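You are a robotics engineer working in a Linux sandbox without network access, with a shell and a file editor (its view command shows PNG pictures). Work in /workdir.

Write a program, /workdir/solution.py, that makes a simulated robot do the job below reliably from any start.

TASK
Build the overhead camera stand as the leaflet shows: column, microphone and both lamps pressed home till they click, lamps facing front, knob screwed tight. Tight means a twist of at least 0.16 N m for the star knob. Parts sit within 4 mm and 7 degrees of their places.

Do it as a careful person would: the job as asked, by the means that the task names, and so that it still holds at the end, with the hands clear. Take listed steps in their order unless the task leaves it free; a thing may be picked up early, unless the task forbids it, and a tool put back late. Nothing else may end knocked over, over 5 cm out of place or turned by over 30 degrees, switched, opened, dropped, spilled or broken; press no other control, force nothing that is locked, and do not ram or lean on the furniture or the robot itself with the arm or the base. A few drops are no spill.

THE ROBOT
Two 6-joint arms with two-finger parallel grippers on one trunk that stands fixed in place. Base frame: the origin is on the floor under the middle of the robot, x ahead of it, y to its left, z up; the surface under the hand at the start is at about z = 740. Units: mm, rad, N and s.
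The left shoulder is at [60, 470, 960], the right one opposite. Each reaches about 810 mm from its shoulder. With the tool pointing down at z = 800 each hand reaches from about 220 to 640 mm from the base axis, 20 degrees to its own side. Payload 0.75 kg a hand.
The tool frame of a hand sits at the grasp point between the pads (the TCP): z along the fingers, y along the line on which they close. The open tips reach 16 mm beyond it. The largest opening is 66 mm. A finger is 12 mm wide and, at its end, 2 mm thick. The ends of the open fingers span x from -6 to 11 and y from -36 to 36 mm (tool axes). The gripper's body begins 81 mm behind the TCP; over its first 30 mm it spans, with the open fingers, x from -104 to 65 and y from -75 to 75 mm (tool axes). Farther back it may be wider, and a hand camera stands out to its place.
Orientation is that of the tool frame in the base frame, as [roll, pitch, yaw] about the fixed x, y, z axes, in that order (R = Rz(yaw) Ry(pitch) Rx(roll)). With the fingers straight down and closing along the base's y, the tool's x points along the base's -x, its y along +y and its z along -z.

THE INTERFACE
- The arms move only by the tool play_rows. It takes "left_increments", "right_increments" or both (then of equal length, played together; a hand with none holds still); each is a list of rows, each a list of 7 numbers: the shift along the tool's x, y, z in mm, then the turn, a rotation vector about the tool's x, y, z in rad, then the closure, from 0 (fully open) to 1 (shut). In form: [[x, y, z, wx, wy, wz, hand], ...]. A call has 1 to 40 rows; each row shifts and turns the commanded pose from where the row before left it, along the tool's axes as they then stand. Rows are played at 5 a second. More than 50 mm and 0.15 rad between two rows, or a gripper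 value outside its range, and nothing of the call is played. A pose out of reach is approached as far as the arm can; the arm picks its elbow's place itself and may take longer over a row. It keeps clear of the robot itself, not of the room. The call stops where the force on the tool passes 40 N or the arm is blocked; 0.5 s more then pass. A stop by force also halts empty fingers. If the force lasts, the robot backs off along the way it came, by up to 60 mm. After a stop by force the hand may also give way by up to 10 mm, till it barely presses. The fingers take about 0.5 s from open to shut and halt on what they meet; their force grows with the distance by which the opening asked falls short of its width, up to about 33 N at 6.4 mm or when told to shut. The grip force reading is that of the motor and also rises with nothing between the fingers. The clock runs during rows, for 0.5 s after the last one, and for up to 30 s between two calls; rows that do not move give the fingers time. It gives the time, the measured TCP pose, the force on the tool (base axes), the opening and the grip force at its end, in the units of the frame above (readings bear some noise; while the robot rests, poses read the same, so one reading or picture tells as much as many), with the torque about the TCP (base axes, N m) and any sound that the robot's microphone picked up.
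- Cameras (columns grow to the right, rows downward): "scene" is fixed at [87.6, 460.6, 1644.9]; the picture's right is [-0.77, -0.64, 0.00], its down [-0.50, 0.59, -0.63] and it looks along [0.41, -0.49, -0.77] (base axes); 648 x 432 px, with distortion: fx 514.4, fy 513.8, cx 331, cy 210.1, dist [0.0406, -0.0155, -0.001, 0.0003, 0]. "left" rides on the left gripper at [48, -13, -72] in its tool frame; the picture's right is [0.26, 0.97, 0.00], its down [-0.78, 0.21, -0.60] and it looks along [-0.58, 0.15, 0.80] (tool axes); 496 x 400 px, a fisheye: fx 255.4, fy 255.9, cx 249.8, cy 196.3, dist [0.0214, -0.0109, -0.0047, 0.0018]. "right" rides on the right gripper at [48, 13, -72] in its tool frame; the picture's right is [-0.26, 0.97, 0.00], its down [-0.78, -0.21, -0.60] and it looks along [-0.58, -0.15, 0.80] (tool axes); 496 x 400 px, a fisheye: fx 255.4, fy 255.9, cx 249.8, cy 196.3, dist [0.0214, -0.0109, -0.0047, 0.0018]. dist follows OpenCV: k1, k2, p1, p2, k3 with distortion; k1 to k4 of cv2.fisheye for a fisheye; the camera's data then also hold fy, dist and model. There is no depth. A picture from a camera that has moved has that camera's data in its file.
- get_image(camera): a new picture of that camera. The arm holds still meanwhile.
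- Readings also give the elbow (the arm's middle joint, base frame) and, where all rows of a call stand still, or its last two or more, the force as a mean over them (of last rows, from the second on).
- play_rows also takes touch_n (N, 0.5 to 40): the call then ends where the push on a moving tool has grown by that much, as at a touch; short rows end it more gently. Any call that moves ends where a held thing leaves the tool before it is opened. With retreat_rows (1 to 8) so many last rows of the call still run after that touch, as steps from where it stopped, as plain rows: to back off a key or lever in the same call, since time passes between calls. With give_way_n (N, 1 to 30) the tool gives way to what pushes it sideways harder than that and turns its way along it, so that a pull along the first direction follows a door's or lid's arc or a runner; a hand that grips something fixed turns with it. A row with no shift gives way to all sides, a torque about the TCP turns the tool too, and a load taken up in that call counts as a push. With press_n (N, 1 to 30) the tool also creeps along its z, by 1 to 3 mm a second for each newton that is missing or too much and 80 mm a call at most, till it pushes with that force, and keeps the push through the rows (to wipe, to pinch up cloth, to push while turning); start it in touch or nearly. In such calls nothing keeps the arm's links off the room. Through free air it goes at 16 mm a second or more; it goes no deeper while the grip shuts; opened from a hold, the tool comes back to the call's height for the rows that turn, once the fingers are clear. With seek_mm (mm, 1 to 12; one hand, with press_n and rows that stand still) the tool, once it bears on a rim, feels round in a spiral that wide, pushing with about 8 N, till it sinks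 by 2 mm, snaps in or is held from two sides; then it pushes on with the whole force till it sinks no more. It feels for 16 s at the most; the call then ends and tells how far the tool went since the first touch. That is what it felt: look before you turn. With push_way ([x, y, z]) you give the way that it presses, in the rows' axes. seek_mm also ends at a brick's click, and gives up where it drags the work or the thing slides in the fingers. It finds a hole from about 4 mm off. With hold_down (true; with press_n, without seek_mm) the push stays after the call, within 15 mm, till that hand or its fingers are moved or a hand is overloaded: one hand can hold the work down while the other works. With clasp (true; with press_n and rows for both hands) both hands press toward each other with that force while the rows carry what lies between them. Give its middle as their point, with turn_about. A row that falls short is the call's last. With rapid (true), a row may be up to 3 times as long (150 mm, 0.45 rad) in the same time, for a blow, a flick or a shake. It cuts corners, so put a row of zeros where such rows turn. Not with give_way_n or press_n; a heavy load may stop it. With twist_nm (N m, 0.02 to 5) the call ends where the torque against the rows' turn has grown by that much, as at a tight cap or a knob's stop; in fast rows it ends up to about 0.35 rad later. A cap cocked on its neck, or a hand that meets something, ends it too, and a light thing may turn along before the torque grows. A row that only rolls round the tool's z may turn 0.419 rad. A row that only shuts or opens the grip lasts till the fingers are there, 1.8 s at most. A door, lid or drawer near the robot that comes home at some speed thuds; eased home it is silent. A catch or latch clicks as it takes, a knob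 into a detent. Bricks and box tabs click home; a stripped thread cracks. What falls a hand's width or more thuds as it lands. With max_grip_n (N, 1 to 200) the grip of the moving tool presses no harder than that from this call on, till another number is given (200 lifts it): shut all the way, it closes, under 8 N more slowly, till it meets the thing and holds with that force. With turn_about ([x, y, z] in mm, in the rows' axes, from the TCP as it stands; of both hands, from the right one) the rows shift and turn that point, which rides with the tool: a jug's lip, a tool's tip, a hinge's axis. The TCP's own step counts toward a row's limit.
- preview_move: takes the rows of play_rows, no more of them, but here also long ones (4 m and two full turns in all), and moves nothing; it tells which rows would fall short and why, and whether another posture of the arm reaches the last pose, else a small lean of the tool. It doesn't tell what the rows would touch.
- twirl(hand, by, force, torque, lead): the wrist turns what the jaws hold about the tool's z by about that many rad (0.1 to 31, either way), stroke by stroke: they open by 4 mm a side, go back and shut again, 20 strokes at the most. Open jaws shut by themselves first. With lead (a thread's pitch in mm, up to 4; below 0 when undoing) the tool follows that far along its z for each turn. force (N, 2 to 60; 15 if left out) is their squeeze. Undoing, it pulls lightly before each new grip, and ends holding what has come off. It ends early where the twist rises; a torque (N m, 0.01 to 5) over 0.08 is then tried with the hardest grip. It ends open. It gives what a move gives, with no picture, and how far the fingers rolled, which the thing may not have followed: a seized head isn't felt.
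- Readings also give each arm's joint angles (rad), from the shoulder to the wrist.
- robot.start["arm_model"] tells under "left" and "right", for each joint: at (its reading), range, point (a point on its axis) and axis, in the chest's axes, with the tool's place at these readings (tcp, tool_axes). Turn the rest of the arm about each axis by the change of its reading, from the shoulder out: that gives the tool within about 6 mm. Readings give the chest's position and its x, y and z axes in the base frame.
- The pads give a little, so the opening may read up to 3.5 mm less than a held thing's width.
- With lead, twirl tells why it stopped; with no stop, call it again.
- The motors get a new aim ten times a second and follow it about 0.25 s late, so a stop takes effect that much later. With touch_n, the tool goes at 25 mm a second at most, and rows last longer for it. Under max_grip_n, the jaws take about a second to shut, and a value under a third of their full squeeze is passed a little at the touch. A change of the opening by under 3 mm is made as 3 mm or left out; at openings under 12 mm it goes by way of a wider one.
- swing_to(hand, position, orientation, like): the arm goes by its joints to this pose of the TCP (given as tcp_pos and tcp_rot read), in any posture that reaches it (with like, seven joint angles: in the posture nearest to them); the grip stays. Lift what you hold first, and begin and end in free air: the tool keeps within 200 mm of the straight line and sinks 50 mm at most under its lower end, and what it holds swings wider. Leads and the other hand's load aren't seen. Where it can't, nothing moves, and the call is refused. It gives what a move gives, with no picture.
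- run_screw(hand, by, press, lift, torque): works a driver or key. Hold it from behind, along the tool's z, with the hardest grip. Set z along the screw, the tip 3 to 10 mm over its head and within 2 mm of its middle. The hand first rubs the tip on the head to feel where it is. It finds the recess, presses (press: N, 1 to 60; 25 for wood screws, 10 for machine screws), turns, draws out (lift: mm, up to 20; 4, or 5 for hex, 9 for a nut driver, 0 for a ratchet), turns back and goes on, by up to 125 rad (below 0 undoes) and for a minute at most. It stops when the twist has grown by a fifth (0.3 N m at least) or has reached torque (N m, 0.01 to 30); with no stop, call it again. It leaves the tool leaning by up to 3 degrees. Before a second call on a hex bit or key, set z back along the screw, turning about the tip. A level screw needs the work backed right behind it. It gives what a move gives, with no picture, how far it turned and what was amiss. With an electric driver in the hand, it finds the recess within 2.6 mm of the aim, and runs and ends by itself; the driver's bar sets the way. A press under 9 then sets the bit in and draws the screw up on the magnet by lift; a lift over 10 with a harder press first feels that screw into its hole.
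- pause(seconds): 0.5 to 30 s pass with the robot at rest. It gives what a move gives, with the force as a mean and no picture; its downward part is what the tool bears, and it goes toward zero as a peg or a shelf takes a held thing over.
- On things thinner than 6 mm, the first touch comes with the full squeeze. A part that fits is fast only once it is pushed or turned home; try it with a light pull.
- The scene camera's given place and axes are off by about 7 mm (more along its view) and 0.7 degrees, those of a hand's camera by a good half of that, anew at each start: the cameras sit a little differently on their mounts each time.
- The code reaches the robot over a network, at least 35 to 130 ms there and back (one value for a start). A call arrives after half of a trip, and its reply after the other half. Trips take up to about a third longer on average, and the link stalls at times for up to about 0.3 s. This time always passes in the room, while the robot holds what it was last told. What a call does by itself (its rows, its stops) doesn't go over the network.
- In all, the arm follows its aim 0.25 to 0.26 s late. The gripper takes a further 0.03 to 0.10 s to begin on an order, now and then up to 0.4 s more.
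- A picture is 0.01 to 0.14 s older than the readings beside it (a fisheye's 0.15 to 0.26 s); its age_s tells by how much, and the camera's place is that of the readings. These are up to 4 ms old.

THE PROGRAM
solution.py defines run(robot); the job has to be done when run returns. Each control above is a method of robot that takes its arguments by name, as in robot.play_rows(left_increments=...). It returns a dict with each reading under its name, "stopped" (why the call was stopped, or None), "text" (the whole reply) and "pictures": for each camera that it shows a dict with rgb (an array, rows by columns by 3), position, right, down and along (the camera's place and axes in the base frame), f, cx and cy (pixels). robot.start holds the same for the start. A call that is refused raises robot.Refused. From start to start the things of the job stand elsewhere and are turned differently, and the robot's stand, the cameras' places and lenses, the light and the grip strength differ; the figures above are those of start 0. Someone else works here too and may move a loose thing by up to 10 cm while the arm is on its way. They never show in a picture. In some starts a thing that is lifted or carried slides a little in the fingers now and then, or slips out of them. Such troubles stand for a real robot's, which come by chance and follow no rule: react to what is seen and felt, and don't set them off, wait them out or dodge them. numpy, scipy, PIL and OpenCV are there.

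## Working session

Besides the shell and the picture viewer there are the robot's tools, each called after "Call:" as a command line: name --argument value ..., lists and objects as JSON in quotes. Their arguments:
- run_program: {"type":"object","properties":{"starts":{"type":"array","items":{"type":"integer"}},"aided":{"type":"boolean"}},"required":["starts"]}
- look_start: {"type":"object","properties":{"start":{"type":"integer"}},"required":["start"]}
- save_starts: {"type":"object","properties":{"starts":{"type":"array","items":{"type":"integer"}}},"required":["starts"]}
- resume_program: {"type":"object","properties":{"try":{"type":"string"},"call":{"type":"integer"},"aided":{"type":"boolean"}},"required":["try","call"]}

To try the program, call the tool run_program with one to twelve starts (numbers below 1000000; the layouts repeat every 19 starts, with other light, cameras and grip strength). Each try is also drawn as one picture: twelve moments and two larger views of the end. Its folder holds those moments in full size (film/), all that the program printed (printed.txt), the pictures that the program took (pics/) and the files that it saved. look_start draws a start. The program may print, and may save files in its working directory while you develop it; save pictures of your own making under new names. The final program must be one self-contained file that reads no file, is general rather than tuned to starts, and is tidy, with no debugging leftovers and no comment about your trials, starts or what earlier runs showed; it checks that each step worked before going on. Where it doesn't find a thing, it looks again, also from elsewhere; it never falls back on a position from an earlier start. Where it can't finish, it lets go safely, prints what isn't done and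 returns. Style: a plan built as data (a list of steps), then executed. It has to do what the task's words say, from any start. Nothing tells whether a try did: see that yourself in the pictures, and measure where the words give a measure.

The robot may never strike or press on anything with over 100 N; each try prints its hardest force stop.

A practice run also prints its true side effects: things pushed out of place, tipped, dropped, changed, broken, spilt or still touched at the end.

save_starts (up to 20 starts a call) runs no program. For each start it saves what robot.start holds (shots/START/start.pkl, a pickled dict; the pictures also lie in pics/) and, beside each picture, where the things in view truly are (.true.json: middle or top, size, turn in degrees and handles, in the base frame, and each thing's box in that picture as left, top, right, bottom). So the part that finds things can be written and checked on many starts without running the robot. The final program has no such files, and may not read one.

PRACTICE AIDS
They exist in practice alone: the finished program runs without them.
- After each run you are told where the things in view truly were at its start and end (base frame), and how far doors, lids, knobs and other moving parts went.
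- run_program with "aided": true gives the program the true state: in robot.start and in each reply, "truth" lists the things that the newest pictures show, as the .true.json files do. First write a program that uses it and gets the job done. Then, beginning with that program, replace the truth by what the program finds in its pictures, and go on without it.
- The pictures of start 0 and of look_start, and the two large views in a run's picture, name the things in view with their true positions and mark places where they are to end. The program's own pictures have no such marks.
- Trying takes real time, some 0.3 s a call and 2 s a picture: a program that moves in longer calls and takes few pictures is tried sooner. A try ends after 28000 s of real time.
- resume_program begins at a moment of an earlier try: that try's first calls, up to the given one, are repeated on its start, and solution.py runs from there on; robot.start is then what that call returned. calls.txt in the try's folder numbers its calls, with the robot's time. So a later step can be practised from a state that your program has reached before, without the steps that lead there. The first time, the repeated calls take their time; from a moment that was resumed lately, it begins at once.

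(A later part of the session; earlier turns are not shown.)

```bash
cd /workdir; cat src/f_world.py
```

```text
# ---------------------------------------------------------------- what is known of the bench
class Thing:
    """A part or a board. Its pose is kept relative to what carries it: a hand, a part, or nothing.
    A part that is built in has a home on its carrier, and some play there. A part whose outline is the
    same from front and back is told once its looks have shown which is which; it is tumbled while it may be
    lying on any end, fallen from a drop until it is found, and elusive once a search for it has failed. Its
    origin is where it was picked up, its goal where it was to go, its place where it was lost or expected, and
    its witness the arm that saw it last."""

    def __init__(self, name, kind=None):
        self.name, self.kind = name, kind or name
        self.shape = SHAPES[self.kind]
        self.parent, self.local, self.pivot = None, None, np.zeros(3)
        self.home, self.play, self.witness = None, None, None
        self.origin, self.goal, self.place = None, None, flat(450, 0, TABLE, 0)
        self.told, self.tumbled, self.fallen, self.elusive = False, False, False, False

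    @property
    def known(self):
        return self.local is not None and (not isinstance(self.parent, Thing) or self.parent.known)

    @property
    def seated(self):
        return self.home is not None

    @property
    def root(self):
        return self.parent.root if isinstance(self.parent, Thing) else self

    @property
    def T(self):
        return self.local if self.parent is None else self.parent.T @ self.local

    @property
    def last(self):
        return self.T if self.known else self.place

    @property
    def middle(self):
        return carry(self.last, self.shape.bounds.mean(0))


class Belief:
    """A Kalman filter over the arms' joint errors, the cameras' mounts and the things' poses."""

    def __init__(self, arms, things):
        self.arms, self.things, self.rng = arms, things, np.random.default_rng(0)
        keys = [*arms, *[(arm, 'mount') for arm in arms], *things]
        self.slot = {key: slice(6 * i, 6 * i + 6) for i, key in enumerate(keys)}
        self.P = np.eye(6 * len(keys))
        self.corner, self.leaflet = np.array([190.0, -680.0]), np.array([np.inf, -np.inf])
        for arm in arms:
            self.forget(arm, np.full(6, 0.035))
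            self.forget((arm, 'mount'), spread(4.5, 4.5, 0.35, 0.35))

    def forget(self, key, sigma):
        i = self.slot[key]
        self.P[i, :], self.P[:, i] = 0, 0
        self.doubt(key, sigma)

    def doubt(self, key, sigma, pivot=None):
        """Add to the uncertainty; a pivot is the point of a thing about which it may have turned."""
        M = np.diag(sigma) if pivot is None else lever(-key.local[:3, :3] @ pivot) * sigma
        self.P[self.slot[key], self.slot[key]] += M @ M.T

    def doubt_waists(self, sigma):
        """Doubt whether the arms agree: both may be turned about their waists, each with what it has seen."""
        way = np.zeros(len(self.P))
        for arm in self.arms:
            way[self.slot[arm].start] = 1
        for t in self.things:
            if t.known and t.witness and not t.parent:
                way[self.slot[t]] = np.r_[np.cross(EZ, t.T[:3, 3] - t.witness.shoulder), EZ]
        self.P += np.outer(way, way) * (sigma / norm(self.arms[0].shoulder - self.arms[1].shoulder)) ** 2

    def put(self, thing, T, sigma, parent=None):
        thing.parent, thing.local = parent, T if parent is None else inv(parent.T) @ T
        self.forget(thing, sigma)

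    def bodies(self, *without):
        return [(t.shape, t.T) for t in self.things if t.known and t not in without]

    def aim(self, view):
        view.T = view.arm.chain(view.q + view.arm.offset)[0] @ view.arm.mount

    def effect(self, view, thing, origin):
        """How errors in the state show as a nudge of a thing (or the fingers) in front of a camera."""
        A = np.zeros((6, len(self.P)))
        tool, J = view.arm.chain(view.q + view.arm.offset)[:2]
        A[:, self.slot[view.arm, 'mount']] = -lever(origin - view.T[:3, 3]) @ np.kron(np.eye(2), tool[:3, :3])
        while isinstance(thing, Thing):
            axes = np.eye(3) if thing.parent is None else thing.parent.T[:3, :3]
            A[:, self.slot[thing]] = lever(origin - thing.T[:3, 3]) @ np.kron(np.eye(2), axes)
            thing = thing.parent
        if thing is not view.arm:
            A[:, self.slot[view.arm]] = -lever(origin - tool[:3, 3]) @ J
        return A

    def cover(self, view, thing):
        A = self.effect(view, thing, thing.T[:3, 3])
        return A @ self.P @ A.T

    def learn(self, view, thing, fit):
        """Take in a fit of a thing, or of an arm's own fingers."""
        seen = inv(view.T) @ fit.T
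        A = self.effect(view, thing, fit.T[:3, 3])
        cover = A @ self.P @ A.T
        gain = self.P @ A.T @ np.linalg.inv(cover)
        for _ in range(2):
            change = gain @ gap(view.T @ seen, thing.T)
            for arm in self.arms:
                arm.offset = arm.offset + change[self.slot[arm]]
                arm.mount = nudged(arm.mount, change[self.slot[arm, 'mount']])
            for t in self.things:
                if t.local is not None:
                    t.local = nudged(t.local, change[self.slot[t]])
            self.aim(view)
        self.P -= gain @ (cover - np.linalg.inv(np.linalg.inv(cover) + fit.knowledge)) @ gain.T
        self.P = (self.P + self.P.T) / 2

    def snapshot(self):
        return (self.P.copy(), [(a.offset, a.mount) for a in self.arms],
                [(t.parent, t.local, t.told) for t in self.things])

    def restore(self, snapshot):
        self.P = snapshot[0].copy()
        for arm, state in zip(self.arms, snapshot[1]):
            arm.offset, arm.mount = state
        for t, state in zip(self.things, snapshot[2]):
            t.parent, t.local, t.told = state

    def fit(self, view, thing, guess=None):
        """The best fit of a thing in a picture; the less is known, the more tries it gets."""
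        self.aim(view)
        cover, others, best = self.cover(view, thing), self.bodies(thing), None
        doubt = np.sqrt(np.trace(cover[:3, :3]))
        for seed in range(1 + int(min(doubt / 4, 7 if thing.kind in GROUND else 2))):
            fit = view.align(thing.shape, thing.T, cover, others, best.T if best and seed % 2 else guess, seed)
            if fit and (fit.share > 0.2 or fit.count > 40):
                fit.doubt = doubt
                best = max(best or fit, fit, key=lambda f: f.score / (1 + f.spill))
            if best and (best.edges > 0.85 or best.score < 0.15):
                break
        return best

    def see(self, view, thing, guess=None, least=0.3, share=0.0):
        """Fit a thing in a picture and learn from the fit if it is good: the wider the doubt, the better."""
        fit = self.fit(view, thing, guess)
        if fit is not None:
            sharp = fit.edges > 0.7 and fit.agree > least / 2
            fair = fit.score > least and fit.edges > 0.4 + 0.2 * ramp(fit.doubt, 4, 10) * (guess is None)
            fit.good = fit.surprise < 6 and (sharp or fair) and (fit.doubt < 12 or fit.share > share)
            if fit.good:
                self.learn(view, thing, fit)
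                thing.root.witness = view.arm
                if thing.kind in SIDED:
                    self.tell_sides(view, thing, fit)
        return fit

    def tell_sides(self, view, thing, fit):
        """Turn a thing round where its looks say so: a lamp by its light panel, the camera by its colours."""
        others, ways = view.in_line(thing.shape, thing.T, self.bodies(thing)), (fit.T, fit.T @ HALF_TURN)
        ratings = colours = [view.colours(thing.shape, T, others)[0] for T in ways]
        if thing.kind == 'lamp':
            panels = np.array([view.contrast(T @ LAMP_FRONT, 10, (16.3, 16.3), others) for T in ways])
            near = norm(thing.middle - view.T[:3, 3]) < 250
            ratings = 1.0 * (panels > 0.5) - near * (panels < 0.15)
        if ratings[1] > ratings[0] + 0.08:
            thing.local, fit.score = thing.local @ HALF_TURN, fit.edges * colours[1]
        thing.told = thing.told or abs(ratings[1] - ratings[0]) > 0.08

    def floor(self, points):
        """The height of the table, board or base plate under each point."""
        z = np.full(len(points), TABLE)
        for t in self.things:
            if t.kind in GROUND and t.known:
                plate = t.shape.solids[0]
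                z[(np.abs(carry(inv(t.T), points)[:, :2]) < plate.half[:2]).all(1)] = TABLE + plate.hi[2]
        return z

    def telling(self, view, paint, others):
        """The pixels of a paint that nothing known explains and that lie before the table."""
        x, y, _ = view.on_level(np.mgrid[0:view.height:4, 0:view.width:4][::-1].reshape(2, -1).T, TABLE).T
        table = (x > self.corner[0] - 10) & (y > self.corner[1] - 60)
        if paint in GREYS:
            table &= (x < self.leaflet[0] + 40) | (y > self.leaflet[1])
        table = cv2.resize(np.uint8(table.reshape(len(view.free[::4]), -1)), (view.width, view.height))
        return view.unexplained(paint, others) * table

    def guesses(self, thing, views, centre, radius, mistakes, lying, count):
        """Poses near a place, but not at some others, at which the pictures have a thing's colours."""
        cell, size = 4.0, thing.shape.size
        axes = [np.arange(max(c - radius, lo) - size / 2, min(c + radius, hi) + size / 2, cell)
                for c, lo, hi in zip(centre, self.corner, (780, 680))]
        grid = np.stack([*np.meshgrid(*axes, indexing='ij'), np.zeros([len(a) for a in axes])], -1)
        allowed = (grid[..., :2] > self.corner).all(-1)
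        for place in mistakes:
            allowed &= np.linalg.norm(grid[..., :2] - place[:2], axis=-1) > 30
        level = thing.kind in GROUND
        grid[..., 2] = TABLE if level else self.floor(grid.reshape(-1, 3)).reshape(grid.shape[:2])
        core, pad = thing.shape.core(90 if level else 40), int(size / 2 / cell) + 2
        riders = [t for t in self.things if t.root is thing and t is not thing]
        extra = [(carry(inv(thing.T) @ t.T, point), paint) for t in riders for point, paint in t.shape.core(20)]
        core += [(point, paint) for point, paint in extra if paint not in GREYS and norm(point[:2]) < size / 2]
        others = self.bodies(thing, *riders)
        for view in views:
            self.aim(view)
        ratings = {paint: [self.telling(view, paint, others) for view in views] for paint in {p for _, p in core}}
        layers = {}

        def layer(paint, height):
            if (paint, height) not in layers:
                total, seen = 0.02 * 255 * 0.3, 0.02
                for view, rating in zip(views, ratings[paint]):
                    uv = view.pixels(grid + height * EZ).astype(np.float32)
                    free = cv2.remap(view.free, uv, None, cv2.INTER_NEAREST)
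                    total, seen = total + cv2.remap(rating, uv, None, cv2.INTER_LINEAR) * free, seen + free
                layers[paint, height] = np.pad(np.float32(total / seen / 255), pad)
            return layers[paint, height]

        found, fold = [], HABITS[thing.kind][0]
        for number, stance in enumerate(stances(thing.kind)):
            if lying != (number > 0):
                continue
            period = 360 if number else 360 / fold if fold else 1
            for yaw in np.arange(0, period, 20 if size < 100 else 5):
                T = flat(0, 0, 0, yaw) @ stance
                score = np.zeros(grid.shape[:2], np.float32)
                for point, paint in core:
                    x, y, z = carry(T, point)
                    i, j = pad + round(x / cell), pad + round(y / cell)
                    score += layer(paint, 7 * int(z / 7) + 3)[i:i + score.shape[0], j:j + score.shape[1]]
                score = cv2.GaussianBlur(score, (0, 0), 0.8) * allowed / len(core)
                for _ in range(3):
                    i, j = np.unravel_index(score.argmax(), score.shape)
                    found.append((score[i, j], number, yaw, period, shifted(T, grid[i, j])))
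                    score[max(i - 7, 0):i + 8, max(j - 7, 0):j + 8] = 0
        kept = []
        for score, number, yaw, period, T in sorted(found, key=lambda f: -f[0]):
            if score < 0.25 or len(kept) == count:
                break
            near = [(n, y, apart(T, other)[0]) for n, y, other in kept if apart(T, other)[0] < 40]
            slight = min(25, 2500 / size)
            alike = any(n == number and abs(wrap(yaw - y, period)) < slight and d < 25 for n, y, d in near)
            if len(near) < 0.7 * count and not alike:
                kept.append((number, yaw, T))
        return [T for _, _, T in kept]

    def sift(self, thing, views, poses, sigma, count):
        """Of very many poses of a thing, the few that the pictures speak for most, after some random steps uphill."""
        shape, others = thing.shape, self.bodies(thing)
        for view in views:
            self.aim(view)
        ratings = [{paint: np.maximum(view.unexplained(paint, others), view.paints[paint] // 2)
                    for _, paint in shape.core(20)} for view in views]
        tries = poses[:, None]
        for blur, keep in ((6, 320), (6, 200), (4, 120), (3, 60), (2, 40), (2, 40)):
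            maps = [view.edge_map(blur) for view in views]
            edges, lines, colours, shown = np.hstack([
                sum(view.glance(shape, batch, *sight) for view, *sight in zip(views, maps, ratings))
                for batch in np.array_split(tries.reshape(-1, 4, 4), 12)])
            scores = ((0.2 + edges / (lines + 0.5)) * colours / (shown + 0.3)).reshape(len(tries), -1)
            order = np.argsort(-scores.max(1))[:keep]
            poses = tries[order, scores[order].argmax(1)]
            tries = np.array([scattered(poses, shape.bounds.mean(0), sigma * blur / 6, self.rng) for _ in range(24)])
            tries = np.concatenate([poses[None], tries]).swapaxes(0, 1)
        corners = carry_all(poses, shape.corners)
        distances = np.linalg.norm(corners[:, None] - corners, axis=3).max(2)
        return [T for i, T in enumerate(poses) if (distances[i, :i] > 10).all()][:count]

    def landings(self, thing, views):
        """Poses in which a fallen thing may have come to rest, even askew on others."""
        shape, rng, count = thing.shape, self.rng, 30000
        sigma = rng.choice([0.12, 0.4, 1.0], (count, 1)) * spread(55, 0, 90, 50)
        poses = scattered(np.repeat([thing.last], count, 0), shape.bounds.mean(0), sigma, rng)
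        corners = carry_all(poses, shape.corners)
        height = (corners[..., 2] - self.floor(corners.reshape(-1, 3)).reshape(count, -1)).min(1)
        poses[:, 2, 3] -= height * np.minimum(rng.uniform(0, 1.5, count), 1)
        return self.sift(thing, views, poses, np.r_[[5.0] * 3, [15 / shape.size] * 3], 8)

    def weigh(self, thing, views, guess, parent, sigma):
        """Take a thing to be near a guessed pose, or in a place on its parent, and rate that by the pictures.
        Gives the rating and the number of marks that it rests on."""
        if parent is None:
            level = thing.kind in GROUND
            tilt = 0.1 if level else 1.5 if tilt_of(guess) < 1 else 6
            sigma = spread(25, 0.3 if level else 8, tilt, min(25, 1500 / thing.shape.size))
            thing.told = False
        self.put(thing, guess, sigma, parent)
        for view in views:
            self.aim(view)
        shown = [(v.marks(thing.shape, guess, self.bodies(thing)), v) for v in views]
        shown = sorted([(m.weight.sum() * m.share, v) for m, v in shown if m.share > 0.25], key=lambda s: -s[0])
        total, count, shares = 0.0, 1e-6, 0.0
        for i, (_, view) in enumerate(shown[:3]):
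            fit = self.see(view, thing, None if i or parent else guess, least=0.15)
            if fit is not None:
                total += fit.count * fit.score / (1 + fit.spill)
                count, shares = count + fit.count, shares + fit.share
                if total / count < 0.2:
                    break
        return total / count * min(1.0, 0.55 + 0.55 * shares), count

    def plausible(self, thing):
        """Whether a loose part can lie as it is thought to: on something, and not inside the table or a part."""
        def depths(points, others):
            points = carry(thing.T, points)
            return np.max([TABLE - points[:, 2], *[t.shape.depth(carry(inv(t.T), points)) for t in others]], axis=0)

        others = [t for t in self.things if t.known and t.root is not thing]
        core = np.array([point for point, _ in thing.shape.core(80)])
        sunk = depths(core[thing.shape.depth(core) > 0], [t for t in others if t.kind != 'board']) > 2.5
        return sunk.mean() < 0.2 and depths(thing.shape.skin, others).max() > -14

    def choose(self, thing, views, guesses, least, parent=None, sigma=None):
        """Settle on the best of some guesses, if the pictures bear it out. Gives its rating, or else 0."""
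        before = after = self.snapshot()
        best = rating = 0.0
        for guess in guesses:
            score, count = self.weigh(thing, views, guess, parent, sigma)
            score -= 0.03 * (tilt_of(guess) > 10)
            evidence = (score - 0.25) * (1 if parent else count)
            if score > least and evidence > 1.04 * best and (parent or thing.kind in GROUND or self.plausible(thing)):
                best, rating, after = evidence, score, self.snapshot()
            self.restore(before)
            if rating > 0.68 and tilt_of(guess) < 10:
                break
        self.restore(after)
        return rating

    def find(self, thing, views, centre, radius, mistakes=()):
        """Search the pictures for a thing: where it was, either way up, where it was to go, and near a place, but
        not in poses that have proved to be mistakes. Gives the find's rating."""
        former = [thing.T @ flip for flip in flips(thing.kind)] if thing.known else []
        former += [T for T in (thing.origin, thing.goal, thing.place) if T is not None and thing.kind not in GROUND]
        guesses = [T for T in former if all(apart(T, wrong)[0] > 30 for wrong in mistakes)]
        places = [carry(wrong, thing.shape.bounds.mean(0)) for wrong in mistakes]
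        for way in ((False, 7), (True, 10 + 3 * len(HABITS[thing.kind][1]))):
            guesses += self.guesses(thing, views, centre, radius, places, *way)
        if thing.fallen and norm(thing.middle[:2] - centre) < radius:
            guesses += [T for T in self.landings(thing, views) if all(max(apart(T, wrong)) > 15 for wrong in mistakes)]
        thing.tumbled = thing.kind == 'lamp'
        return self.choose(thing, views, guesses, 0.33)
```

```bash
cd /workdir; cat src/h_job.py
```

```text
# ---------------------------------------------------------------- looking and handling
# How a part may have moved in the fingers since the last look: by how far it slid down, and the doubt of that.
SLIDES = [(0, np.r_[0.4, 0.1, 0.4, 0.003, 0.01, 0.003]),
          *[(depth, np.r_[3, 0.2, 3, 0.005, 0.1, 0.005]) for depth in (0, 6, 12, 18)],
          (0, np.r_[9, 0.4, 9, 0.02, 0.4, 0.02])]
SHIFTS = spread(0.25, 0.05, 0.03, 0.15), spread(4, 0.3, 0.3, 3)


class Bench(Planner):
    """Both arms at work: looking, taking, setting down."""

    def __init__(self, robot):
        arms = [Arm(robot, side) for side in ('left', 'right')]
        self.boards = {arm.side: Thing(arm.side + ' board', 'board') for arm in arms}
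        self.parts = {'base': Thing('base'), **{name: Thing(name, nest[0]) for name, nest in NESTS.items()}}
        super().__init__(arms, [*self.boards.values(), *self.parts.values()])
        self.base, self.busy = self.parts['base'], list(arms)

    def travel(self, arm, goal):
        """Go to a pose by a clear way, with the other arm out of the way."""
        for other in self.busy:
            if other is not arm:
                self.park(other)
        self.busy = [arm]
        self.go(arm, goal)

    def go(self, arm, goal):
        arm.resync()
        distance, angle = apart(goal, arm.T)
        if not (arm.glide(goal) if distance < 20 and angle < 8 else arm.follow(self.way(arm, goal), rest=3)):
            raise Trouble(f'the {arm.side} arm was stopped')
        if apart(goal, arm.T)[0] > 35:
            arm.lose_aim()
            raise Trouble(f'the {arm.side} arm has not arrived')

    def park(self, arm):
        self.go(arm, pose((330, 500 * arm.outward, ABOVE_ALL), facing(0)))

    def snap(self, arm):
        view = arm.picture()
        mask_fingers(view)
        arm.cast = view.sort_colours(arm.cast)
        self.doubt(arm, np.full(6, 0.0012))
        return view

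    def look(self, arm, *watched):
        """Take a picture and learn from all that is known in it. Its fits tell what was seen."""
        view = self.snap(arm)
        view.fits = {}
        near = [t for t in self.things if t.known and not isinstance(t.parent, Arm) and
                (t in watched or norm(t.middle - view.T[:3, 3]) < 260 + 1.2 * t.shape.size)]
        loose = sorted((t for t in near if t.root is not self.base), key=lambda t: -t.shape.size)
        for thing in loose:
            if thing not in watched:
                self.see(view, thing, least=0.45, share=0.55)
        self.track_stand(view, [t for t in near if t not in loose], watched)
        for thing in watched:
            if thing in loose:
                self.track(view, [thing], [partial(self.doubt, thing, sigma) for sigma in SHIFTS])
        if arm.load:
            self.track(view, [arm.load], [partial(self.slide, arm, *slide) for slide in SLIDES], 0.76)
        return view

    def slide(self, arm, depth, sigma):
        part = arm.load
        part.local = shifted(part.local, -depth * arm.T[2, :3] * [1, 0, 1])
        self.doubt(part, sigma, part.pivot)

    def track(self, view, things, doubts, enough=0.72):
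        """Fit things, with more and more doubt of their poses until they fit well. Gives how well they do."""
        before, best = self.snapshot(), (-1.0, None, {})
        for doubt in doubts:
            doubt()
            fits = {t: fit for t in things for fit in [self.see(view, t)] if fit}
            counts = np.array([fit.count for fit in fits.values()])
            edges = counts @ [fit.edges * fit.good for fit in fits.values()] / max(counts.sum(), 1)
            if edges > best[0] + 0.05:
                best = edges, self.snapshot() if edges else before, fits
            self.restore(before)
            if not fits or best[0] > enough:
                break
        self.restore(best[1])
        self.aim(view)
        view.fits.update({t: fit for t, fit in best[2].items() if fit.good})
        return best[0]

    def track_stand(self, view, parts, watched):
        """Follow the stand by those of its parts that show best; a picture that belies it is marked."""
        def steady():
            self.doubt(self.base, SHIFTS[0])
            for part in parts:
                if part.seated:
                    self.doubt(part, part.play / 10)

        def shaken(sigma):
            base = self.base.T
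            self.put(self.base, flat(*base[:2, 3], TABLE, yaw_of(base)), sigma)
            for part in parts:
                if part.seated:
                    self.put(part, part.parent.T @ part.home, part.play, part.parent)
            self.doubt_waists(sigma[0])

        self.aim(view)
        counts = {t: view.marks(t.shape, t.T, view.in_line(t.shape, t.T, self.bodies(t))).weight.sum() for t in parts}
        shown = sorted((t for t in parts if counts[t] > 25), key=lambda t: -counts[t] * (1 + (t is self.base)))
        shown = [t for i, t in enumerate(shown) if i < 4 or t in watched]
        view.stand = self.track(view, shown, [steady, partial(shaken, SHIFTS[1])])
        plain = sum(counts[t] for t in shown) > 150
        if plain and view.stand < 0.4:
            view.stand = max(view.stand, self.track(view, shown, [partial(shaken, spread(12, 0.3, 0.3, 6))]))
        view.belied = plain and view.stand < 0.25

    def look_at(self, point, distance, *watched, arms=None, **whence):
        arms = arms or [arm for arm in self.arms if not arm.load]
        arm, T = self.viewpoint(np.array(point, float), distance, arms, **whence)
        if arm is None:
            return []
        self.travel(arm, T)
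        if not arm.load:
            arm.grip(WIDEST)
        return [self.look(arm, *watched)]

    def approach(self, arm, goal, *watched):
        """Go to a pose that depends on the stand's, and make sure that the stand is where it is thought to be."""
        views = []
        for _ in range(4):
            self.travel(arm, goal())
            self.widen(arm)
            view = self.look(arm, *watched)
            if view.stand > 0.55 or views and views[-1].stand > 0.55 and not view.belied:
                return
            views += self.look_at(self.base.middle + 50 * EZ, 260, arms=[arm], unlike=[v.T for v in views])
            if not views or views[-1].stand < 0.4:
                self.search(self.base)
        raise Trouble('the stand is not where it is looked for')

    def gauge_fingers(self, arm):
        """Learn how the camera sits on the hand, from the outline of the fingers."""
        for _ in range(3):
            view = arm.picture()
            shape, cover = fingers_shape(arm.width, arm.mount), self.cover(view, arm)
            fit = max((view.align(shape, arm.T, cover, seed=seed) for seed in range(5)), key=lambda f: f.edges)
            if fit.edges > 0.9:
                break
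            self.go(arm, nudged(arm.T, np.r_[15, 0, 0, 0, 0, 0.25]))
        self.learn(view, arm, fit)

    def find_board(self, arm):
        """Find an arm's board by its wood or, in a picture that is too bright for that, by its edges."""
        board = self.boards[arm.side]
        for x, y in ((450, 270), (420, 380), (440, 160), (560, 300), (330, 280)):
            spot = np.array([x, y * arm.outward, TABLE])
            self.travel(arm, self.viewpoint(spot, 350, [arm])[1])
            if arm.cast is None:
                self.gauge_fingers(arm)
            view = self.snap(arm)
            before, rest = self.snapshot(), view.unburnt()
            if self.find(board, [view.silhouette()], spot[:2], 200) and self.board_fit(board, view) > 0.7:
                return view
            self.restore(before)
            if rest.free.mean() < 0.85 * view.free.mean():
                poses = scattered(np.repeat([flat(*spot, -90)], 30000, 0), np.zeros(3), spread(90, 0, 0, 6), self.rng)
                guesses = self.sift(board, [rest], poses, spread(5, 0, 0, 1.5), 10)
                if self.choose(board, [rest], guesses, 0.3) and self.board_fit(board, rest) > 0.82:
                    return view
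                self.restore(before)
        raise Trouble(f'the {board.name} is not to be seen')

    def board_fit(self, board, view):
        """Take a board that has been found to face the robot, and tell how well its edges fit."""
        board.local = board.local @ flat(0, 0, 0, 90 * round((-90 - yaw_of(board.T)) / 90))
        self.doubt(view.arm, np.full(6, 0.006))
        self.doubt(board, spread(3, 0, 0, 1))
        fit = self.see(view, board)
        return fit.edges if fit and fit.good and fit.share > 0.6 else 0.0

    def survey(self):
        """Find the boards, the base and the parts."""
        views = []
        for arm in self.arms[::-1]:
            views.append(self.find_board(arm))
            board = self.boards[arm.side]
            if arm.side == 'right':
                self.corner, self.leaflet = board.T[:2, 3] - [219, 375], board.T[:2, 3] + [135, 320]
            for x, y in ((110, 130), (-120, 130), (-20, -170)):
                views += self.look_at(board.T[:3, 3] + [x, y * arm.outward, 0], 330, arms=[arm])
            if not self.base.known:
                self.find(self.base, views[-4:], (500, 0), 250)
        for name, (_, side, nest) in NESTS.items():
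            board, part = self.boards[side], self.parts[name]
            part.place = board.T @ pose(nest)
            self.choose(part, views, [part.place], 0.4, board, spread(1.5, 0.7, 0.7, 2))
        for name, (_, side, _) in NESTS.items():
            if not self.parts[name].known:
                self.find(self.parts[name], views, self.boards[side].T[:2, 3], 215)
        for part in self.parts.values():
            if not part.known:
                self.search(part)
        self.bound_leaflet()

    def search(self, part):
        """Look for a part, first round its last place and then all over the bench."""
        place = np.maximum(part.middle[:2], self.corner + 30)
        spots = sorted(product((320, 460, 600), range(-520, 521, 173)), key=lambda spot: norm(spot - place))
        part.home, views, mistakes = None, [], []
        for spot in [place, place, *spots]:
            views += self.look_at([*spot, TABLE + BOARD], 300, unlike=[view.T for view in views[-1:]])
            for _ in range(3 if len(views) > 1 else 0):
                before = self.snapshot()
                if not self.find(part, views[-4:], spot, 160, mistakes):
                    break
                mistakes.append(part.T)
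                if self.verify(part):
                    part.fallen = False
                    return self.bound_leaflet()
                self.restore(before)
        part.elusive = True
        raise Trouble(f'the {part.name} is not to be found')

    def verify(self, part):
        """Whether closer looks bear out a find. They also tell better how the part lies."""
        views, place = [], part.middle
        for _ in range(2):
            views += self.look_at(place, 160 + part.shape.size / 2, unlike=[view.T for view in views])
        if self.find(part, views, place[:2], 25) < (0.34 if part.elusive or part is self.base else 0.46):
            return False
        return any(fit and fit.edges > 0.56 and fit.share > 0.35 for fit in [self.fit(view, part) for view in views])

    def find_front(self, part):
        """Look at a part from one side after another until its front is known."""
        views = []
        for _ in range(5):
            if part.kind in SIDED and not part.told:
                views += self.look_at(part.middle, 190, part, unlike=[view.T for view in views])

    def find_foot(self, lamp):
        """Look at a lamp's ends in turn for the hole in its foot. Where none shows, it is underneath."""
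        faces = [lamp.T @ end @ LAMP_FOOT for end in LAMP_ENDS]
        signs, views = np.array([0.1 * (face[2, 2] < -0.7) for face in faces]), []
        for i in [*range(4)] * 2:
            if signs[i] == 0 and signs.max() < 0.2:
                unlike = [view.T for view in views]
                for view in self.look_at(lamp.middle, 170, lamp, unlike=unlike, side=faces[i][:3, 2]):
                    pits = np.array([view.contrast(face, 2.5, (11, 9), self.bodies(lamp)) for face in faces])
                    signs, views = signs - np.nan_to_num(pits + 0.3), views + [view]
        down = faces[signs.argmax()][:3, 2]
        lamp.local = lamp.local @ min(LAMP_ENDS, key=lambda end: (lamp.T @ end)[:3, 2] @ down)
        lamp.tumbled = False

    def take(self, part, plan):
        """Grip a part as a plan says, made anew after each look at it. Gives the move that was chosen."""
        if any(arm.load for arm in self.arms):
            raise Trouble('a hand is not free')
        seen = False
        for _ in range(8):
            if not part.known:
                self.search(part)
            if part.tumbled:
                self.find_foot(part)
            self.find_front(part)
            move = plan()
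            if move is None:
                self.search(part)
                raise Trouble(f'the {part.name} cannot be gripped')
            arm, T = move.arm, move.lying @ move.hold.tool
            distance, angle = apart(backed(T, STAND_OFF), arm.T)
            if seen and distance < 14 and angle < 12:
                if self.close_on(part, move):
                    return move
                seen = False
            else:
                self.travel(arm, backed(T, STAND_OFF))
                arm.grip(WIDEST)
                seen = part in self.look(arm, part).fits
            if not seen:
                self.search(part)
        raise Trouble(f'the {part.name} could not be taken')

    def close_on(self, part, move):
        arm, hold = move.arm, move.hold
        part.local = part.local @ inv(part.T) @ move.lying
        arm.grip(move.opening)
        arm.settle(backed(part.T @ hold.tool, 22), 3.0)
        if part not in self.look(arm, part).fits or apart(part.T @ hold.tool, arm.T)[1] > 15:
            arm.shift(backed(arm.T, 25))
            return False
        arm.settle(part.T @ hold.tool, 2.2, PAD, step=7)
        local = inv(arm.T) @ part.T
        arm.grip(0.0)
        if not -5 < arm.width - hold.width < 3:
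            arm.grip(move.opening)
            arm.shift(backed(arm.T, STAND_OFF))
            return False
        if part is not self.base:
            centre, across = carry(local, hold.centre), local[:3, :3] @ hold.tool[:3, 1]
            if hold.round:
                across = unit(EY - local[1, 2] * local[:3, 2])
            R = rot(np.cross(across, EY)) @ local[:3, :3]
            part.origin, part.goal, part.pivot = part.T, move.seat, hold.centre
            part.parent, part.local = arm, pose(centre * [1, 0, 1] - R @ hold.centre, R)
            self.forget(part, np.full(6, 1e-3))
            self.doubt(part, np.r_[1.2, 0.6, 1.2, np.radians([1, 2.5, 1])], part.pivot)
            arm.load, part.home = part, None
        return True

    def let_go(self, arm):
        """Open the fingers, draw back, and open them wide if there is room."""
        part, width = arm.load, arm.width
        arm.bear(0)
        if part:
            self.put(part, part.T, spread(1.5, 2, 1.5, 3))
            arm.load, part.pivot = None, np.zeros(3)
        arm.grip(min(width + 11, WIDEST))
        arm.shift(backed(arm.T, 32))
        self.widen(arm)

    def widen(self, arm):
        for opening in (WIDEST, 50.0, 30.0):
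            if not arm.load and opening > arm.opening and self.room(arm, opening, [arm.T], self.bodies()) > 5:
                arm.grip(opening)

    def set_down(self, arm, rest):
        part = arm.load
        self.travel(arm, raised(rest, 20) @ inv(part.local))
        self.look(arm, part)
        arm.glide(raised(rest, -2) @ inv(part.local), step=5, free=False)
        self.let_go(arm)
        self.look(arm, part)

    def recover(self):
        """After trouble, get both hands empty and into free air."""
        for arm in self.arms:
            part = arm.load
            if part and arm.empty:
                part.place, part.fallen, part.pivot = part.T, True, np.zeros(3)
                part.parent = part.local = arm.load = None
            elif part and self.clearance(carry(part.T, part.shape.skin), self.bodies(part)) < 0:
                self.let_go(arm)
            elif part:
                self.set_down(arm, self.plan_rest(arm))
                part.tumbled = part.kind == 'lamp'
            if not arm.load and self.room(arm, arm.width, [arm.T], self.bodies()) < 12:
                self.let_go(arm)
```

```bash
cd /workdir; cat src/i_job.py
```

```text
# ---------------------------------------------------------------- the job
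class Seat:
    """A part's place on its carrier. Heights count from there: at `over` the part is clear of the carrier, at
    `entry` it meets the rim of the fit, at `rest` it bears before it is pressed or screwed, and from `fall`
    it may be let slide where the hand can't follow. Within `slack` it counts as down. Its play is in mm, degrees
    of tilt and degrees of turn."""

    def __init__(self, carrier, place, over, entry, rest=0.0, fall=0, slack=4.5, play=(0.5, 1.0, 2.0)):
        self.carrier, self.place, self.slack = carrier, np.array(place, float), slack
        self.over, self.entry, self.rest, self.falls = over, entry, rest, range(0, fall + 1, 6)
        self.inside = max(entry - 4.5, (entry + rest) / 2)
        self.play = spread(play[0], 0.7, *play[1:])

    def on(self, carrier, height=0.0, aside=(0, 0)):
        return carrier.T @ pose(self.place + (*aside, height))

    def miss(self, carrier, part):
        return carry(inv(self.on(carrier)), part.T[:3, 3])

    def has(self, carrier, part, height):
        miss = self.miss(carrier, part)
        return norm(miss[:2]) < 4 and abs(miss[2] - height) < self.slack and skew(carrier, part) < 7


def skew(carrier, part):
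    """By how many degrees a part is turned from the way in which it belongs on its carrier."""
    if not HABITS[part.kind][0]:
        return tilt_of(inv(carrier.T) @ part.T)
    return min(apart(carrier.T @ twin, part.T)[1] for twin in twins(part.kind))


SEATS = {
    'battery': Seat('base', (48.1, -45, 18), 18, 18, play=(0.6, 1.0, 1.5)),
    'column': Seat('base', (0, 20, 18), 34, 34, 1.0, play=(0.2, 0.3, 0.4)),
    'short spacer': Seat('column', (0, 0, 34), 126, 112, fall=42),
    'lamp bar': Seat('column', (0, 0, 56), 104, 90, fall=24, play=(0.5, 1.8, 2.2)),
    'left lamp': Seat('lamp bar', (-78, 0, 12), 8, 8, 1.5),
    'right lamp': Seat('lamp bar', (78, 0, 12), 8, 8, 1.5),
    'long spacer': Seat('column', (0, 0, 82), 78, 64, fall=12),
    'boom': Seat('column', (0, 0, 122), 38, 24, play=(0.5, 1.8, 2.2)),
    'knob': Seat('column', (0, 0, 148), 12, 12, 7.6, play=(0.5, 0.7, 20)),
    'counterweight': Seat('boom', (0, 60, 12), 18, 18),
    'microphone': Seat('boom', (0, -55, 12), 8, 8, 1.5),
    'camera': Seat('boom', (0, -112, 4), 23, 12, fall=6, slack=6.5, play=(0.7, 1.0, 1.5)),
}

# For each kind that is pressed: the height at which the fingertips press it, and their opening.
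PRESSES = {'column': (146, 12.0), 'lamp': (36, 0.0), 'microphone': (45, 6.0), 'stud': (160, 0.0)}
# The forces of a press, call by call. A call ends at 40 N, so a stiff fit needs its last push all at once.
GRADUAL = (0, 0, 0, 4, 8), *[(force,) for force in range(11, 39, 3)]
ABRUPT = (0, 0, 0, 4, 8, 12), (16, 20), (48,)
ASIDES = (0, 0), (0, 0), (2.5, 0), (-2.5, 0), (0, 2.5), (0, -2.5), (3, 3), (-3, -3), (3, -3), (-3, 3)
ASTRAY, SLID, FIRM, TIGHT, STROKE = 8.0, 10.0, 32.0, 0.25, 2.1
CLICKS = 'snap', 'click'

PLAN = [
    ('find', 'base'),
    ('site', 'base'),
    ('fit', 'battery'),
    ('fit', 'column'),
    ('press', 'column'),
    ('fit', 'short spacer'),
    ('fit', 'lamp bar'),
    ('fit', 'left lamp'),
    ('press', 'left lamp'),
    ('fit', 'right lamp'),
    ('press', 'right lamp'),
    ('fit', 'long spacer'),
    ('fit', 'boom'),
    ('fit', 'knob'),
    ('tighten', 'knob'),
    ('fit', 'counterweight'),
    ('fit', 'microphone'),
    ('press', 'microphone'),
    ('fit', 'camera'),
]

# The steps that put the column home again, should it come out of its click once the stack is on it.
REPAIR = [
    ('unscrew', 'knob'),
    ('press', 'column'),
    ('fit', 'knob'),
    ('tighten', 'knob'),
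]


class Job(Bench):
    clicks = 0

    def execute(self, plan):
        """Do the steps in their order, each with a few tries. Gives those that are left undone."""
        for done, (action, name) in enumerate(plan):
            for _ in range(5):
                if self.attempt(getattr(self, 'do_' + action), self.parts[name]):
                    break
                self.attempt(self.recover)
            else:
                return plan[done:]
        return []

    def attempt(self, action, *arguments):
        try:
            action(*arguments)
        except Exception as trouble:
            print('Trouble:', trouble)
            return False
        return True

    def do_find(self, _):
        self.survey()

    def stand_cost(self, poses):
        """How badly the base would stand at some poses: the knob needs an upright hand, and the parts need room."""
        socket, skin = carry_all(poses, [SEATS['column'].place])[:, 0, :2], self.base.shape.skin
        near, far = np.sort([np.linalg.norm(socket - arm.shoulder[:2], axis=1) for arm in self.arms], axis=0)
        rim = carry_all(poses, skin[(skin[:, 2] == 16) & (np.abs(skin[:, :2]) > [79, 69]).any(1)])
        room = np.min([shape.distance(carry(inv(T), rim.reshape(-1, 3))).reshape(len(poses), -1).min(1)
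                       for shape, T in self.bodies(self.base)], axis=0)
        edge = rim[..., 0].min(1) - self.corner[0]
        faults = np.array([(near - 532) / 12, (far - 590) / 45, (28 - room) / 12, (22 - edge) / 8])
        return (np.maximum(faults, 0) ** 2).sum(0) + 50 * (room < 4)

    def better_site(self):
        """The nudge that would bring the base to a better place, or None."""
        here = self.base.T
        askew = np.radians(wrap(-90 - yaw_of(here)))
        ways = np.array(list(product(range(24, -241, -12), range(-120, 121, 12), [0], [0], [0], (0, askew / 2, askew))))
        costs = self.stand_cost(np.array([nudged(here, way) for way in ways]))
        costs += np.linalg.norm(ways * [1, 2.5, 0, 0, 0, 150], axis=1) / 250
        now = self.stand_cost(here[None])[0]
        for i in np.argsort(costs):
            if costs[i] > now - 0.6:
                return None
            if self.stand_cost(np.array([nudged(here, ways[i] * n / 8) for n in range(1, 8)])).max() < now + 25:
                return ways[i]

    def plan_drag(self):
        base, way, options = self.base, self.better_site(), []
        for arm, hold in product(self.arms, holds('base', base.T) if way is not None else []):
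            T = base.T @ hold.tool
            weak = 4 * (abs(T[:3, 1] @ unit(way[:3])) < 0.7) + 3 * (hold.cost > 0.3)
            sideways = unit(way[:3]) @ unit(np.cross(EZ, T[:3, 3] - arm.shoulder))
            goal = nudged(base.T, way / max(1, norm(way[:3]) / (40 if weak else 80), abs(way[5]) / 0.25))
            cost = strain(arm, T, backed(T, STAND_OFF), goal @ hold.tool)
            if np.isfinite(cost):
                extra, opening = self.rate_pick(arm, base, base.T, hold, self.bodies())
                cost += extra + weak + 4 * sideways ** 2 + 0.1 * np.abs(arm.solve(T) - arm.joints).sum()
                options.append(SimpleNamespace(cost=cost, arm=arm, lying=base.T, hold=hold, opening=opening, seat=goal))
        return min((o for o in options if np.isfinite(o.cost)), key=lambda o: o.cost, default=None)

    def do_site(self, base):
        """Draw the base to where both arms can work on it."""
        for _ in range(6):
            if self.better_site() is None:
                return
            move = self.take(base, self.plan_drag)
            arm = move.arm
            local = inv(arm.T) @ base.T
            goal = move.seat @ inv(local)
            push = arm.give(12 * unit(gap(goal, arm.T)[:3]))
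            for _ in range(3):
                if not arm.glide(goal, free=False, push=push) or apart(goal, arm.T)[0] < 5:
                    break
                push = push + 0.6 * (arm.solve(goal) - arm.joints)
            moved = arm.T @ local
            self.put(base, flat(*moved[:2, 3], TABLE, yaw_of(moved)), spread(5, 0.3, 0.1, 4))
            self.let_go(arm)
            if base not in self.look(arm, base).fits:
                self.search(base)

    def do_fit(self, part):
        """Take a part, if need be by way of a rest on the table, and put it in its seat."""
        seat = SEATS[part.name]
        carrier = self.parts[seat.carrier]

        def threaded():
            miss = seat.miss(carrier, part)
            return norm(miss[:2]) < 6 and -5 < miss[2] < seat.over + 5 and skew(carrier, part) < 15

        def plan():
            seats = [seat.on(carrier) @ twin for twin in twins(part.kind)]
            if threaded():
                seats = [min(seats, key=lambda T: apart(T, part.T)[1])]
            move = self.plan_move(part, part.T, seats, seat.over + 12, seat.falls)
            return move or self.plan_detour(part, seats, seat.over + 12, seat.falls)

        for _ in range(4):
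            if not part.known:
                self.search(part)
            height = np.clip(seat.miss(carrier, part)[2], 0, seat.rest)
            if not part.seated and seat.has(carrier, part, height):
                self.confirm(part, self.busy[0], [height])
            if part.seated:
                return
            move = self.take(part, plan)
            arm = move.arm
            if not threaded():
                self.clicks = self.heard(*CLICKS)
                arm.glide(raised(arm.T, LIFT), step=8, free=False)
            self.look(arm, part)
            slid = norm(carry(part.local, part.pivot) - PAD) > SLID and not threaded()
            if slid or apart(move.seat, seat.on(carrier))[0] > 30:
                self.set_down(arm, part.origin if slid else move.seat)
                continue
            twin = min(twins(part.kind), key=lambda twin: apart(carrier.T @ twin, move.seat)[1])
            Fitting(self, arm, seat, twin).run(threaded())
            top = max(seat.miss(carrier, part)[2], seat.rest) + 4
            self.let_go(arm)
            self.confirm(part, arm, np.arange(seat.rest, top, 5))
        raise Trouble(f'the {part.name} could not be fitted')

    def confirm(self, part, arm, heights):
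        """See that a part is in its seat, at the first of some heights; if not, see where it is."""
        seat = SEATS[part.name]
        carrier = self.parts[seat.carrier]
        loose = np.maximum(seat.play, spread(1.2, 2.2, 1.2, 2))
        self.put(part, seat.on(carrier, heights[0]), loose, carrier)
        part.home, views = None, [self.look(arm, carrier)]
        for _ in range(3):
            guesses = [seat.on(carrier, height) for height in heights]
            if self.choose(part, views, guesses, 0.28, carrier, loose):
                if seat.has(carrier, part, heights[0]):
                    part.home, part.play = pose(seat.place + heights[0] * EZ), seat.play
                    if part.kind not in ('lamp bar', 'boom'):
                        self.put(part, carrier.T @ part.home, part.play, carrier)
                    return
                if len(views) > 1:
                    break
            views += self.look_at(part.middle, 190, carrier, unlike=[view.T for view in views])
        part.fallen = True
        self.search(part)
        raise Trouble(f'the {part.name} is not down in its seat')

    def reach_over(self, part, point, height, leans, opening):
        """Bring a point of a hand above a part, look, and give the arm and the tool's pose in the part's axes."""
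        for choice in leans:
            turns = [facing(heading, lean) for heading in range(-180, 180, 10) for lean in choice]
            poses = np.array([pose(carry(part.T, height * EZ) - R @ point, R) for R in turns])
            arm, T = self.best_pose(poses, opening, self.arms, self.bodies(part), 28)
            if arm:
                break
        else:
            raise Trouble(f'the {part.name} is out of reach')
        hold = inv(part.T) @ T
        self.approach(arm, lambda: raised(part.T @ hold, 28), part)
        arm.grip(opening)
        return arm, hold

    def heard(self, *sounds):
        return sum(arm.heard.count(sound) for arm in self.arms for sound in sounds)

    def clicked(self):
        return self.heard(*CLICKS) > self.clicks

    def popped(self):
        """Whether something has been heard to come out of its click and not to go home again."""
        return self.heard('pop') > self.heard(*CLICKS) - sum(action == 'press' for action, _ in PLAN)

    def do_press(self, part):
        """Push on a part with the fingertips until it clicks, and ease off slowly, as a jolt may undo a click."""
        if not part.seated:
            self.do_fit(part)
        buried = part.kind == 'column' and self.parts['boom'].seated
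        top, opening = PRESSES['stud' if buried else part.kind]
        for pushes in (GRADUAL, GRADUAL, ABRUPT):
            if self.clicked():
                break
            arm, hold = self.reach_over(part, TIP, top, [range(0, 41, 5)], opening)
            arm.settle(raised(part.T @ hold, 6), 1.5, TIP, step=6)
            touch, give = arm.solve(part.T @ hold), arm.give(-EZ)
            for forces in pushes:
                done = arm.follow([touch + give * force for force in forces], free=False)
                if not done or self.clicked() or pushes is GRADUAL and arm.force > FIRM:
                    break
            arm.bear(0, rows=10)
            self.withdraw(arm)
            if not buried:
                self.confirm(part, arm, [0.0])
        if not self.clicked():
            raise Trouble(f'the {part.name} has not clicked')

    def straddle(self, knob):
        """Set open fingers round the knob, as upright as may be. Gives the arm."""
        arm, hold = self.reach_over(knob, PAD * EZ, 20, np.arange(0, 16, 3)[:, None], 46.0)
        arm.settle(knob.T @ hold, 1.5, step=6)
        return arm

    def withdraw(self, arm):
        arm.shift(raised(arm.T, 28))
        self.widen(arm)

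    def do_unscrew(self, knob):
        """Spin the knob off its stud and lay it on the table."""
        seat, column = SEATS['knob'], self.parts['column']
        self.clicks = self.heard(*CLICKS)
        for _ in range(3 if knob.seated else 0):
            arm = self.straddle(knob)
            opening = arm.opening
            for _ in range(4):
                arm.bear(0)
                arm.roll(STROKE, 0.4)
                arm.grip(0.0)
                arm.roll(-STROKE, 0.3)
                arm.grip(opening)
            self.withdraw(arm)
            self.confirm(knob, arm, [min(seat.miss(column, knob)[2] + 3, seat.rest)])
        if norm(seat.miss(column, knob)[:2]) < 6:
            move = self.take(knob, lambda: self.plan_move(knob, knob.T, self.rests(knob), 30))
            move.arm.glide(raised(move.arm.T, LIFT), step=8, free=False)
            self.set_down(move.arm, move.seat)

    def do_tighten(self, knob):
        """Spin the knob down with a light grip, then twist it tight with a hard one."""
        if not knob.seated:
            self.do_fit(knob)
        seat, bound = SEATS['knob'], False
        for _ in range(8):
            arm = self.straddle(knob)
            if bound:
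                tight = bound = self.twist(arm) and self.twist(arm, 0.3)
            else:
                tight, bound = False, self.spin(arm)
            self.withdraw(arm)
            knob.home, knob.play = pose(seat.place + 2 * EZ), spread(0.5, 3, 0.5, 20)
            self.put(knob, knob.parent.T @ knob.home, knob.play, knob.parent)
            if knob not in self.look(arm, knob, self.parts['boom']).fits:
                self.confirm(knob, arm, [4.0])
            if tight and seat.miss(knob.parent, knob)[2] < 3.5:
                return self.confirm(knob, arm, [0.0])
        raise Trouble('the knob does not come tight')

    def spin(self, arm):
        """Turn the knob by some strokes, the first under a push to start its thread. Tells whether it binds."""
        opening, bound = arm.opening, False
        arm.bear(0)
        for stroke in range(5):
            arm.roll(-STROKE, 0.4)
            arm.grip(0.0, max_grip_n=10.0)
            held = not arm.empty
            if held and not stroke:
                arm.bear(3.0)
            bound = held and not arm.roll(STROKE, 0.3, twist_nm=0.1)
            if not stroke:
                arm.bear(0)
            arm.grip(opening, max_grip_n=200.0)
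            if bound or not held:
                break
        return bound

    def twist(self, arm, within=1.4):
        """Tells whether the knob comes tight within some angle of a slow turn."""
        opening = arm.opening
        arm.bear(0)
        arm.roll(-0.7, 0.4)
        arm.grip(0.0)
        stopped = not arm.empty and not arm.roll(0.7, 0.04, twist_nm=TIGHT) and 'torque' in arm.stopped
        tight = stopped and arm.q[5] + 0.7 < within
        arm.grip(opening)
        return tight

    def clear_off(self):
        """Put down whatever is still held, and take both hands out of the way."""
        for _ in range(3):
            if any(arm.load for arm in self.arms):
                self.attempt(self.recover)
        for arm in self.arms:
            self.attempt(self.park, arm)


class Fitting:
    """The way of one held part into its seat."""

    def __init__(self, bench, arm, seat, twin):
        self.bench, self.arm, self.seat, self.twin = bench, arm, seat, twin
        self.part, self.carrier = arm.load, bench.parts[seat.carrier]

    def tool(self, height, aside=(0, 0)):
        return self.seat.on(self.carrier, height, aside) @ self.twin @ inv(self.part.local)

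    @property
    def miss(self):
        return self.seat.miss(self.carrier, self.part)

    def look(self):
        return self.bench.look(self.arm, self.part, self.carrier)

    def run(self, threaded):
        arm, height = self.arm, self.seat.over + 12
        for _ in range(2):
            if not threaded:
                self.bench.approach(arm, partial(self.tool, height), self.part, self.carrier)
            if self.work_in():
                return
            arm.shift(raised(arm.T, height - self.miss[2]))
            threaded = False
        raise Trouble(f'the {self.part.name} would not go in')

    def work_in(self):
        """Tells whether the part has gone in. Where it sticks at the rim, it is tried anew a little aside."""
        seat, stuck = self.seat, True
        for tries, aside in enumerate(ASIDES):
            fresh = stuck and self.miss[2] > seat.inside
            if fresh:
                if self.miss[2] < seat.entry + 3 and not self.rise():
                    return True
                self.line_up(aside)
                self.arm.glide(self.tool(seat.entry + 3, aside), self.tool(max(seat.entry - 8, seat.rest - 3), aside),
                               step=3, free=False)
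            depth = self.depth()
            stuck = self.sink(depth, fresh and self.miss[2] > seat.inside - 1) or not fresh
            if self.look().belied or norm(self.miss[:2]) > ASTRAY:
                return self.bench.clicked()
            if self.miss[2] < seat.inside and (self.miss[2] < depth + 5 or tries > 1):
                return True
        return False

    def rise(self):
        """Lift the part off the rim. Tells whether it comes, as it doesn't once a thread has it."""
        height = self.miss[2]
        self.arm.glide(raised(self.arm.T, 7), step=4, free=False)
        return self.seat.rest < 5 or self.miss[2] > height + 2.5

    def line_up(self, aside):
        for _ in range(3):
            self.arm.glide(self.tool(self.seat.entry + 5, aside), step=6)
            self.look()
            if norm(self.miss[:2] - aside) < 2.5 and apart(self.tool(0), self.arm.T)[1] < 2:
                break

    def depth(self):
        """The height down to which the hand can take the part."""
        bench, seat = self.bench, self.seat
        return seat.rest + bench.rate_release(self.arm, self.tool(0), self.arm.width, seat.falls,
                                              bench.bodies(self.part))[1]

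    def sink(self, depth, stuck):
        """Lower the part along the line that it has found, and stir where it sticks. Tells whether it is stuck."""
        arm, seat, stirs = self.arm, self.seat, 0
        for _ in range(12):
            height = self.miss[2]
            if height < min(depth + 2.5, seat.inside - 1):
                stuck = False
                break
            if stirs == 2 or norm(self.miss[:2]) > ASTRAY:
                break
            if stuck:
                arm.stir(self.part.local[:3, 3], 1.6 + 0.5 * stirs, 5.0)
                stuck = self.miss[2] > height - 2.5
                stirs = stirs + 1 if stuck else 0
            else:
                goal = max(height - (10 if height > seat.entry - 12 else 30), depth - 2)
                arm.glide(self.tool(goal, self.miss[:2]), step=6, free=False)
                stuck = self.miss[2] > goal + 5
        arm.bear(0)
        return stuck


def run(robot):
    job = Job(robot)
    undone = job.execute(PLAN)
    if not undone and job.popped():
        undone = job.execute(REPAIR)
    job.clear_off()
    print('Not done: ' + ', '.join(f'{action} the {name}' for action, name in undone) if undone else 'All is done.')
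```

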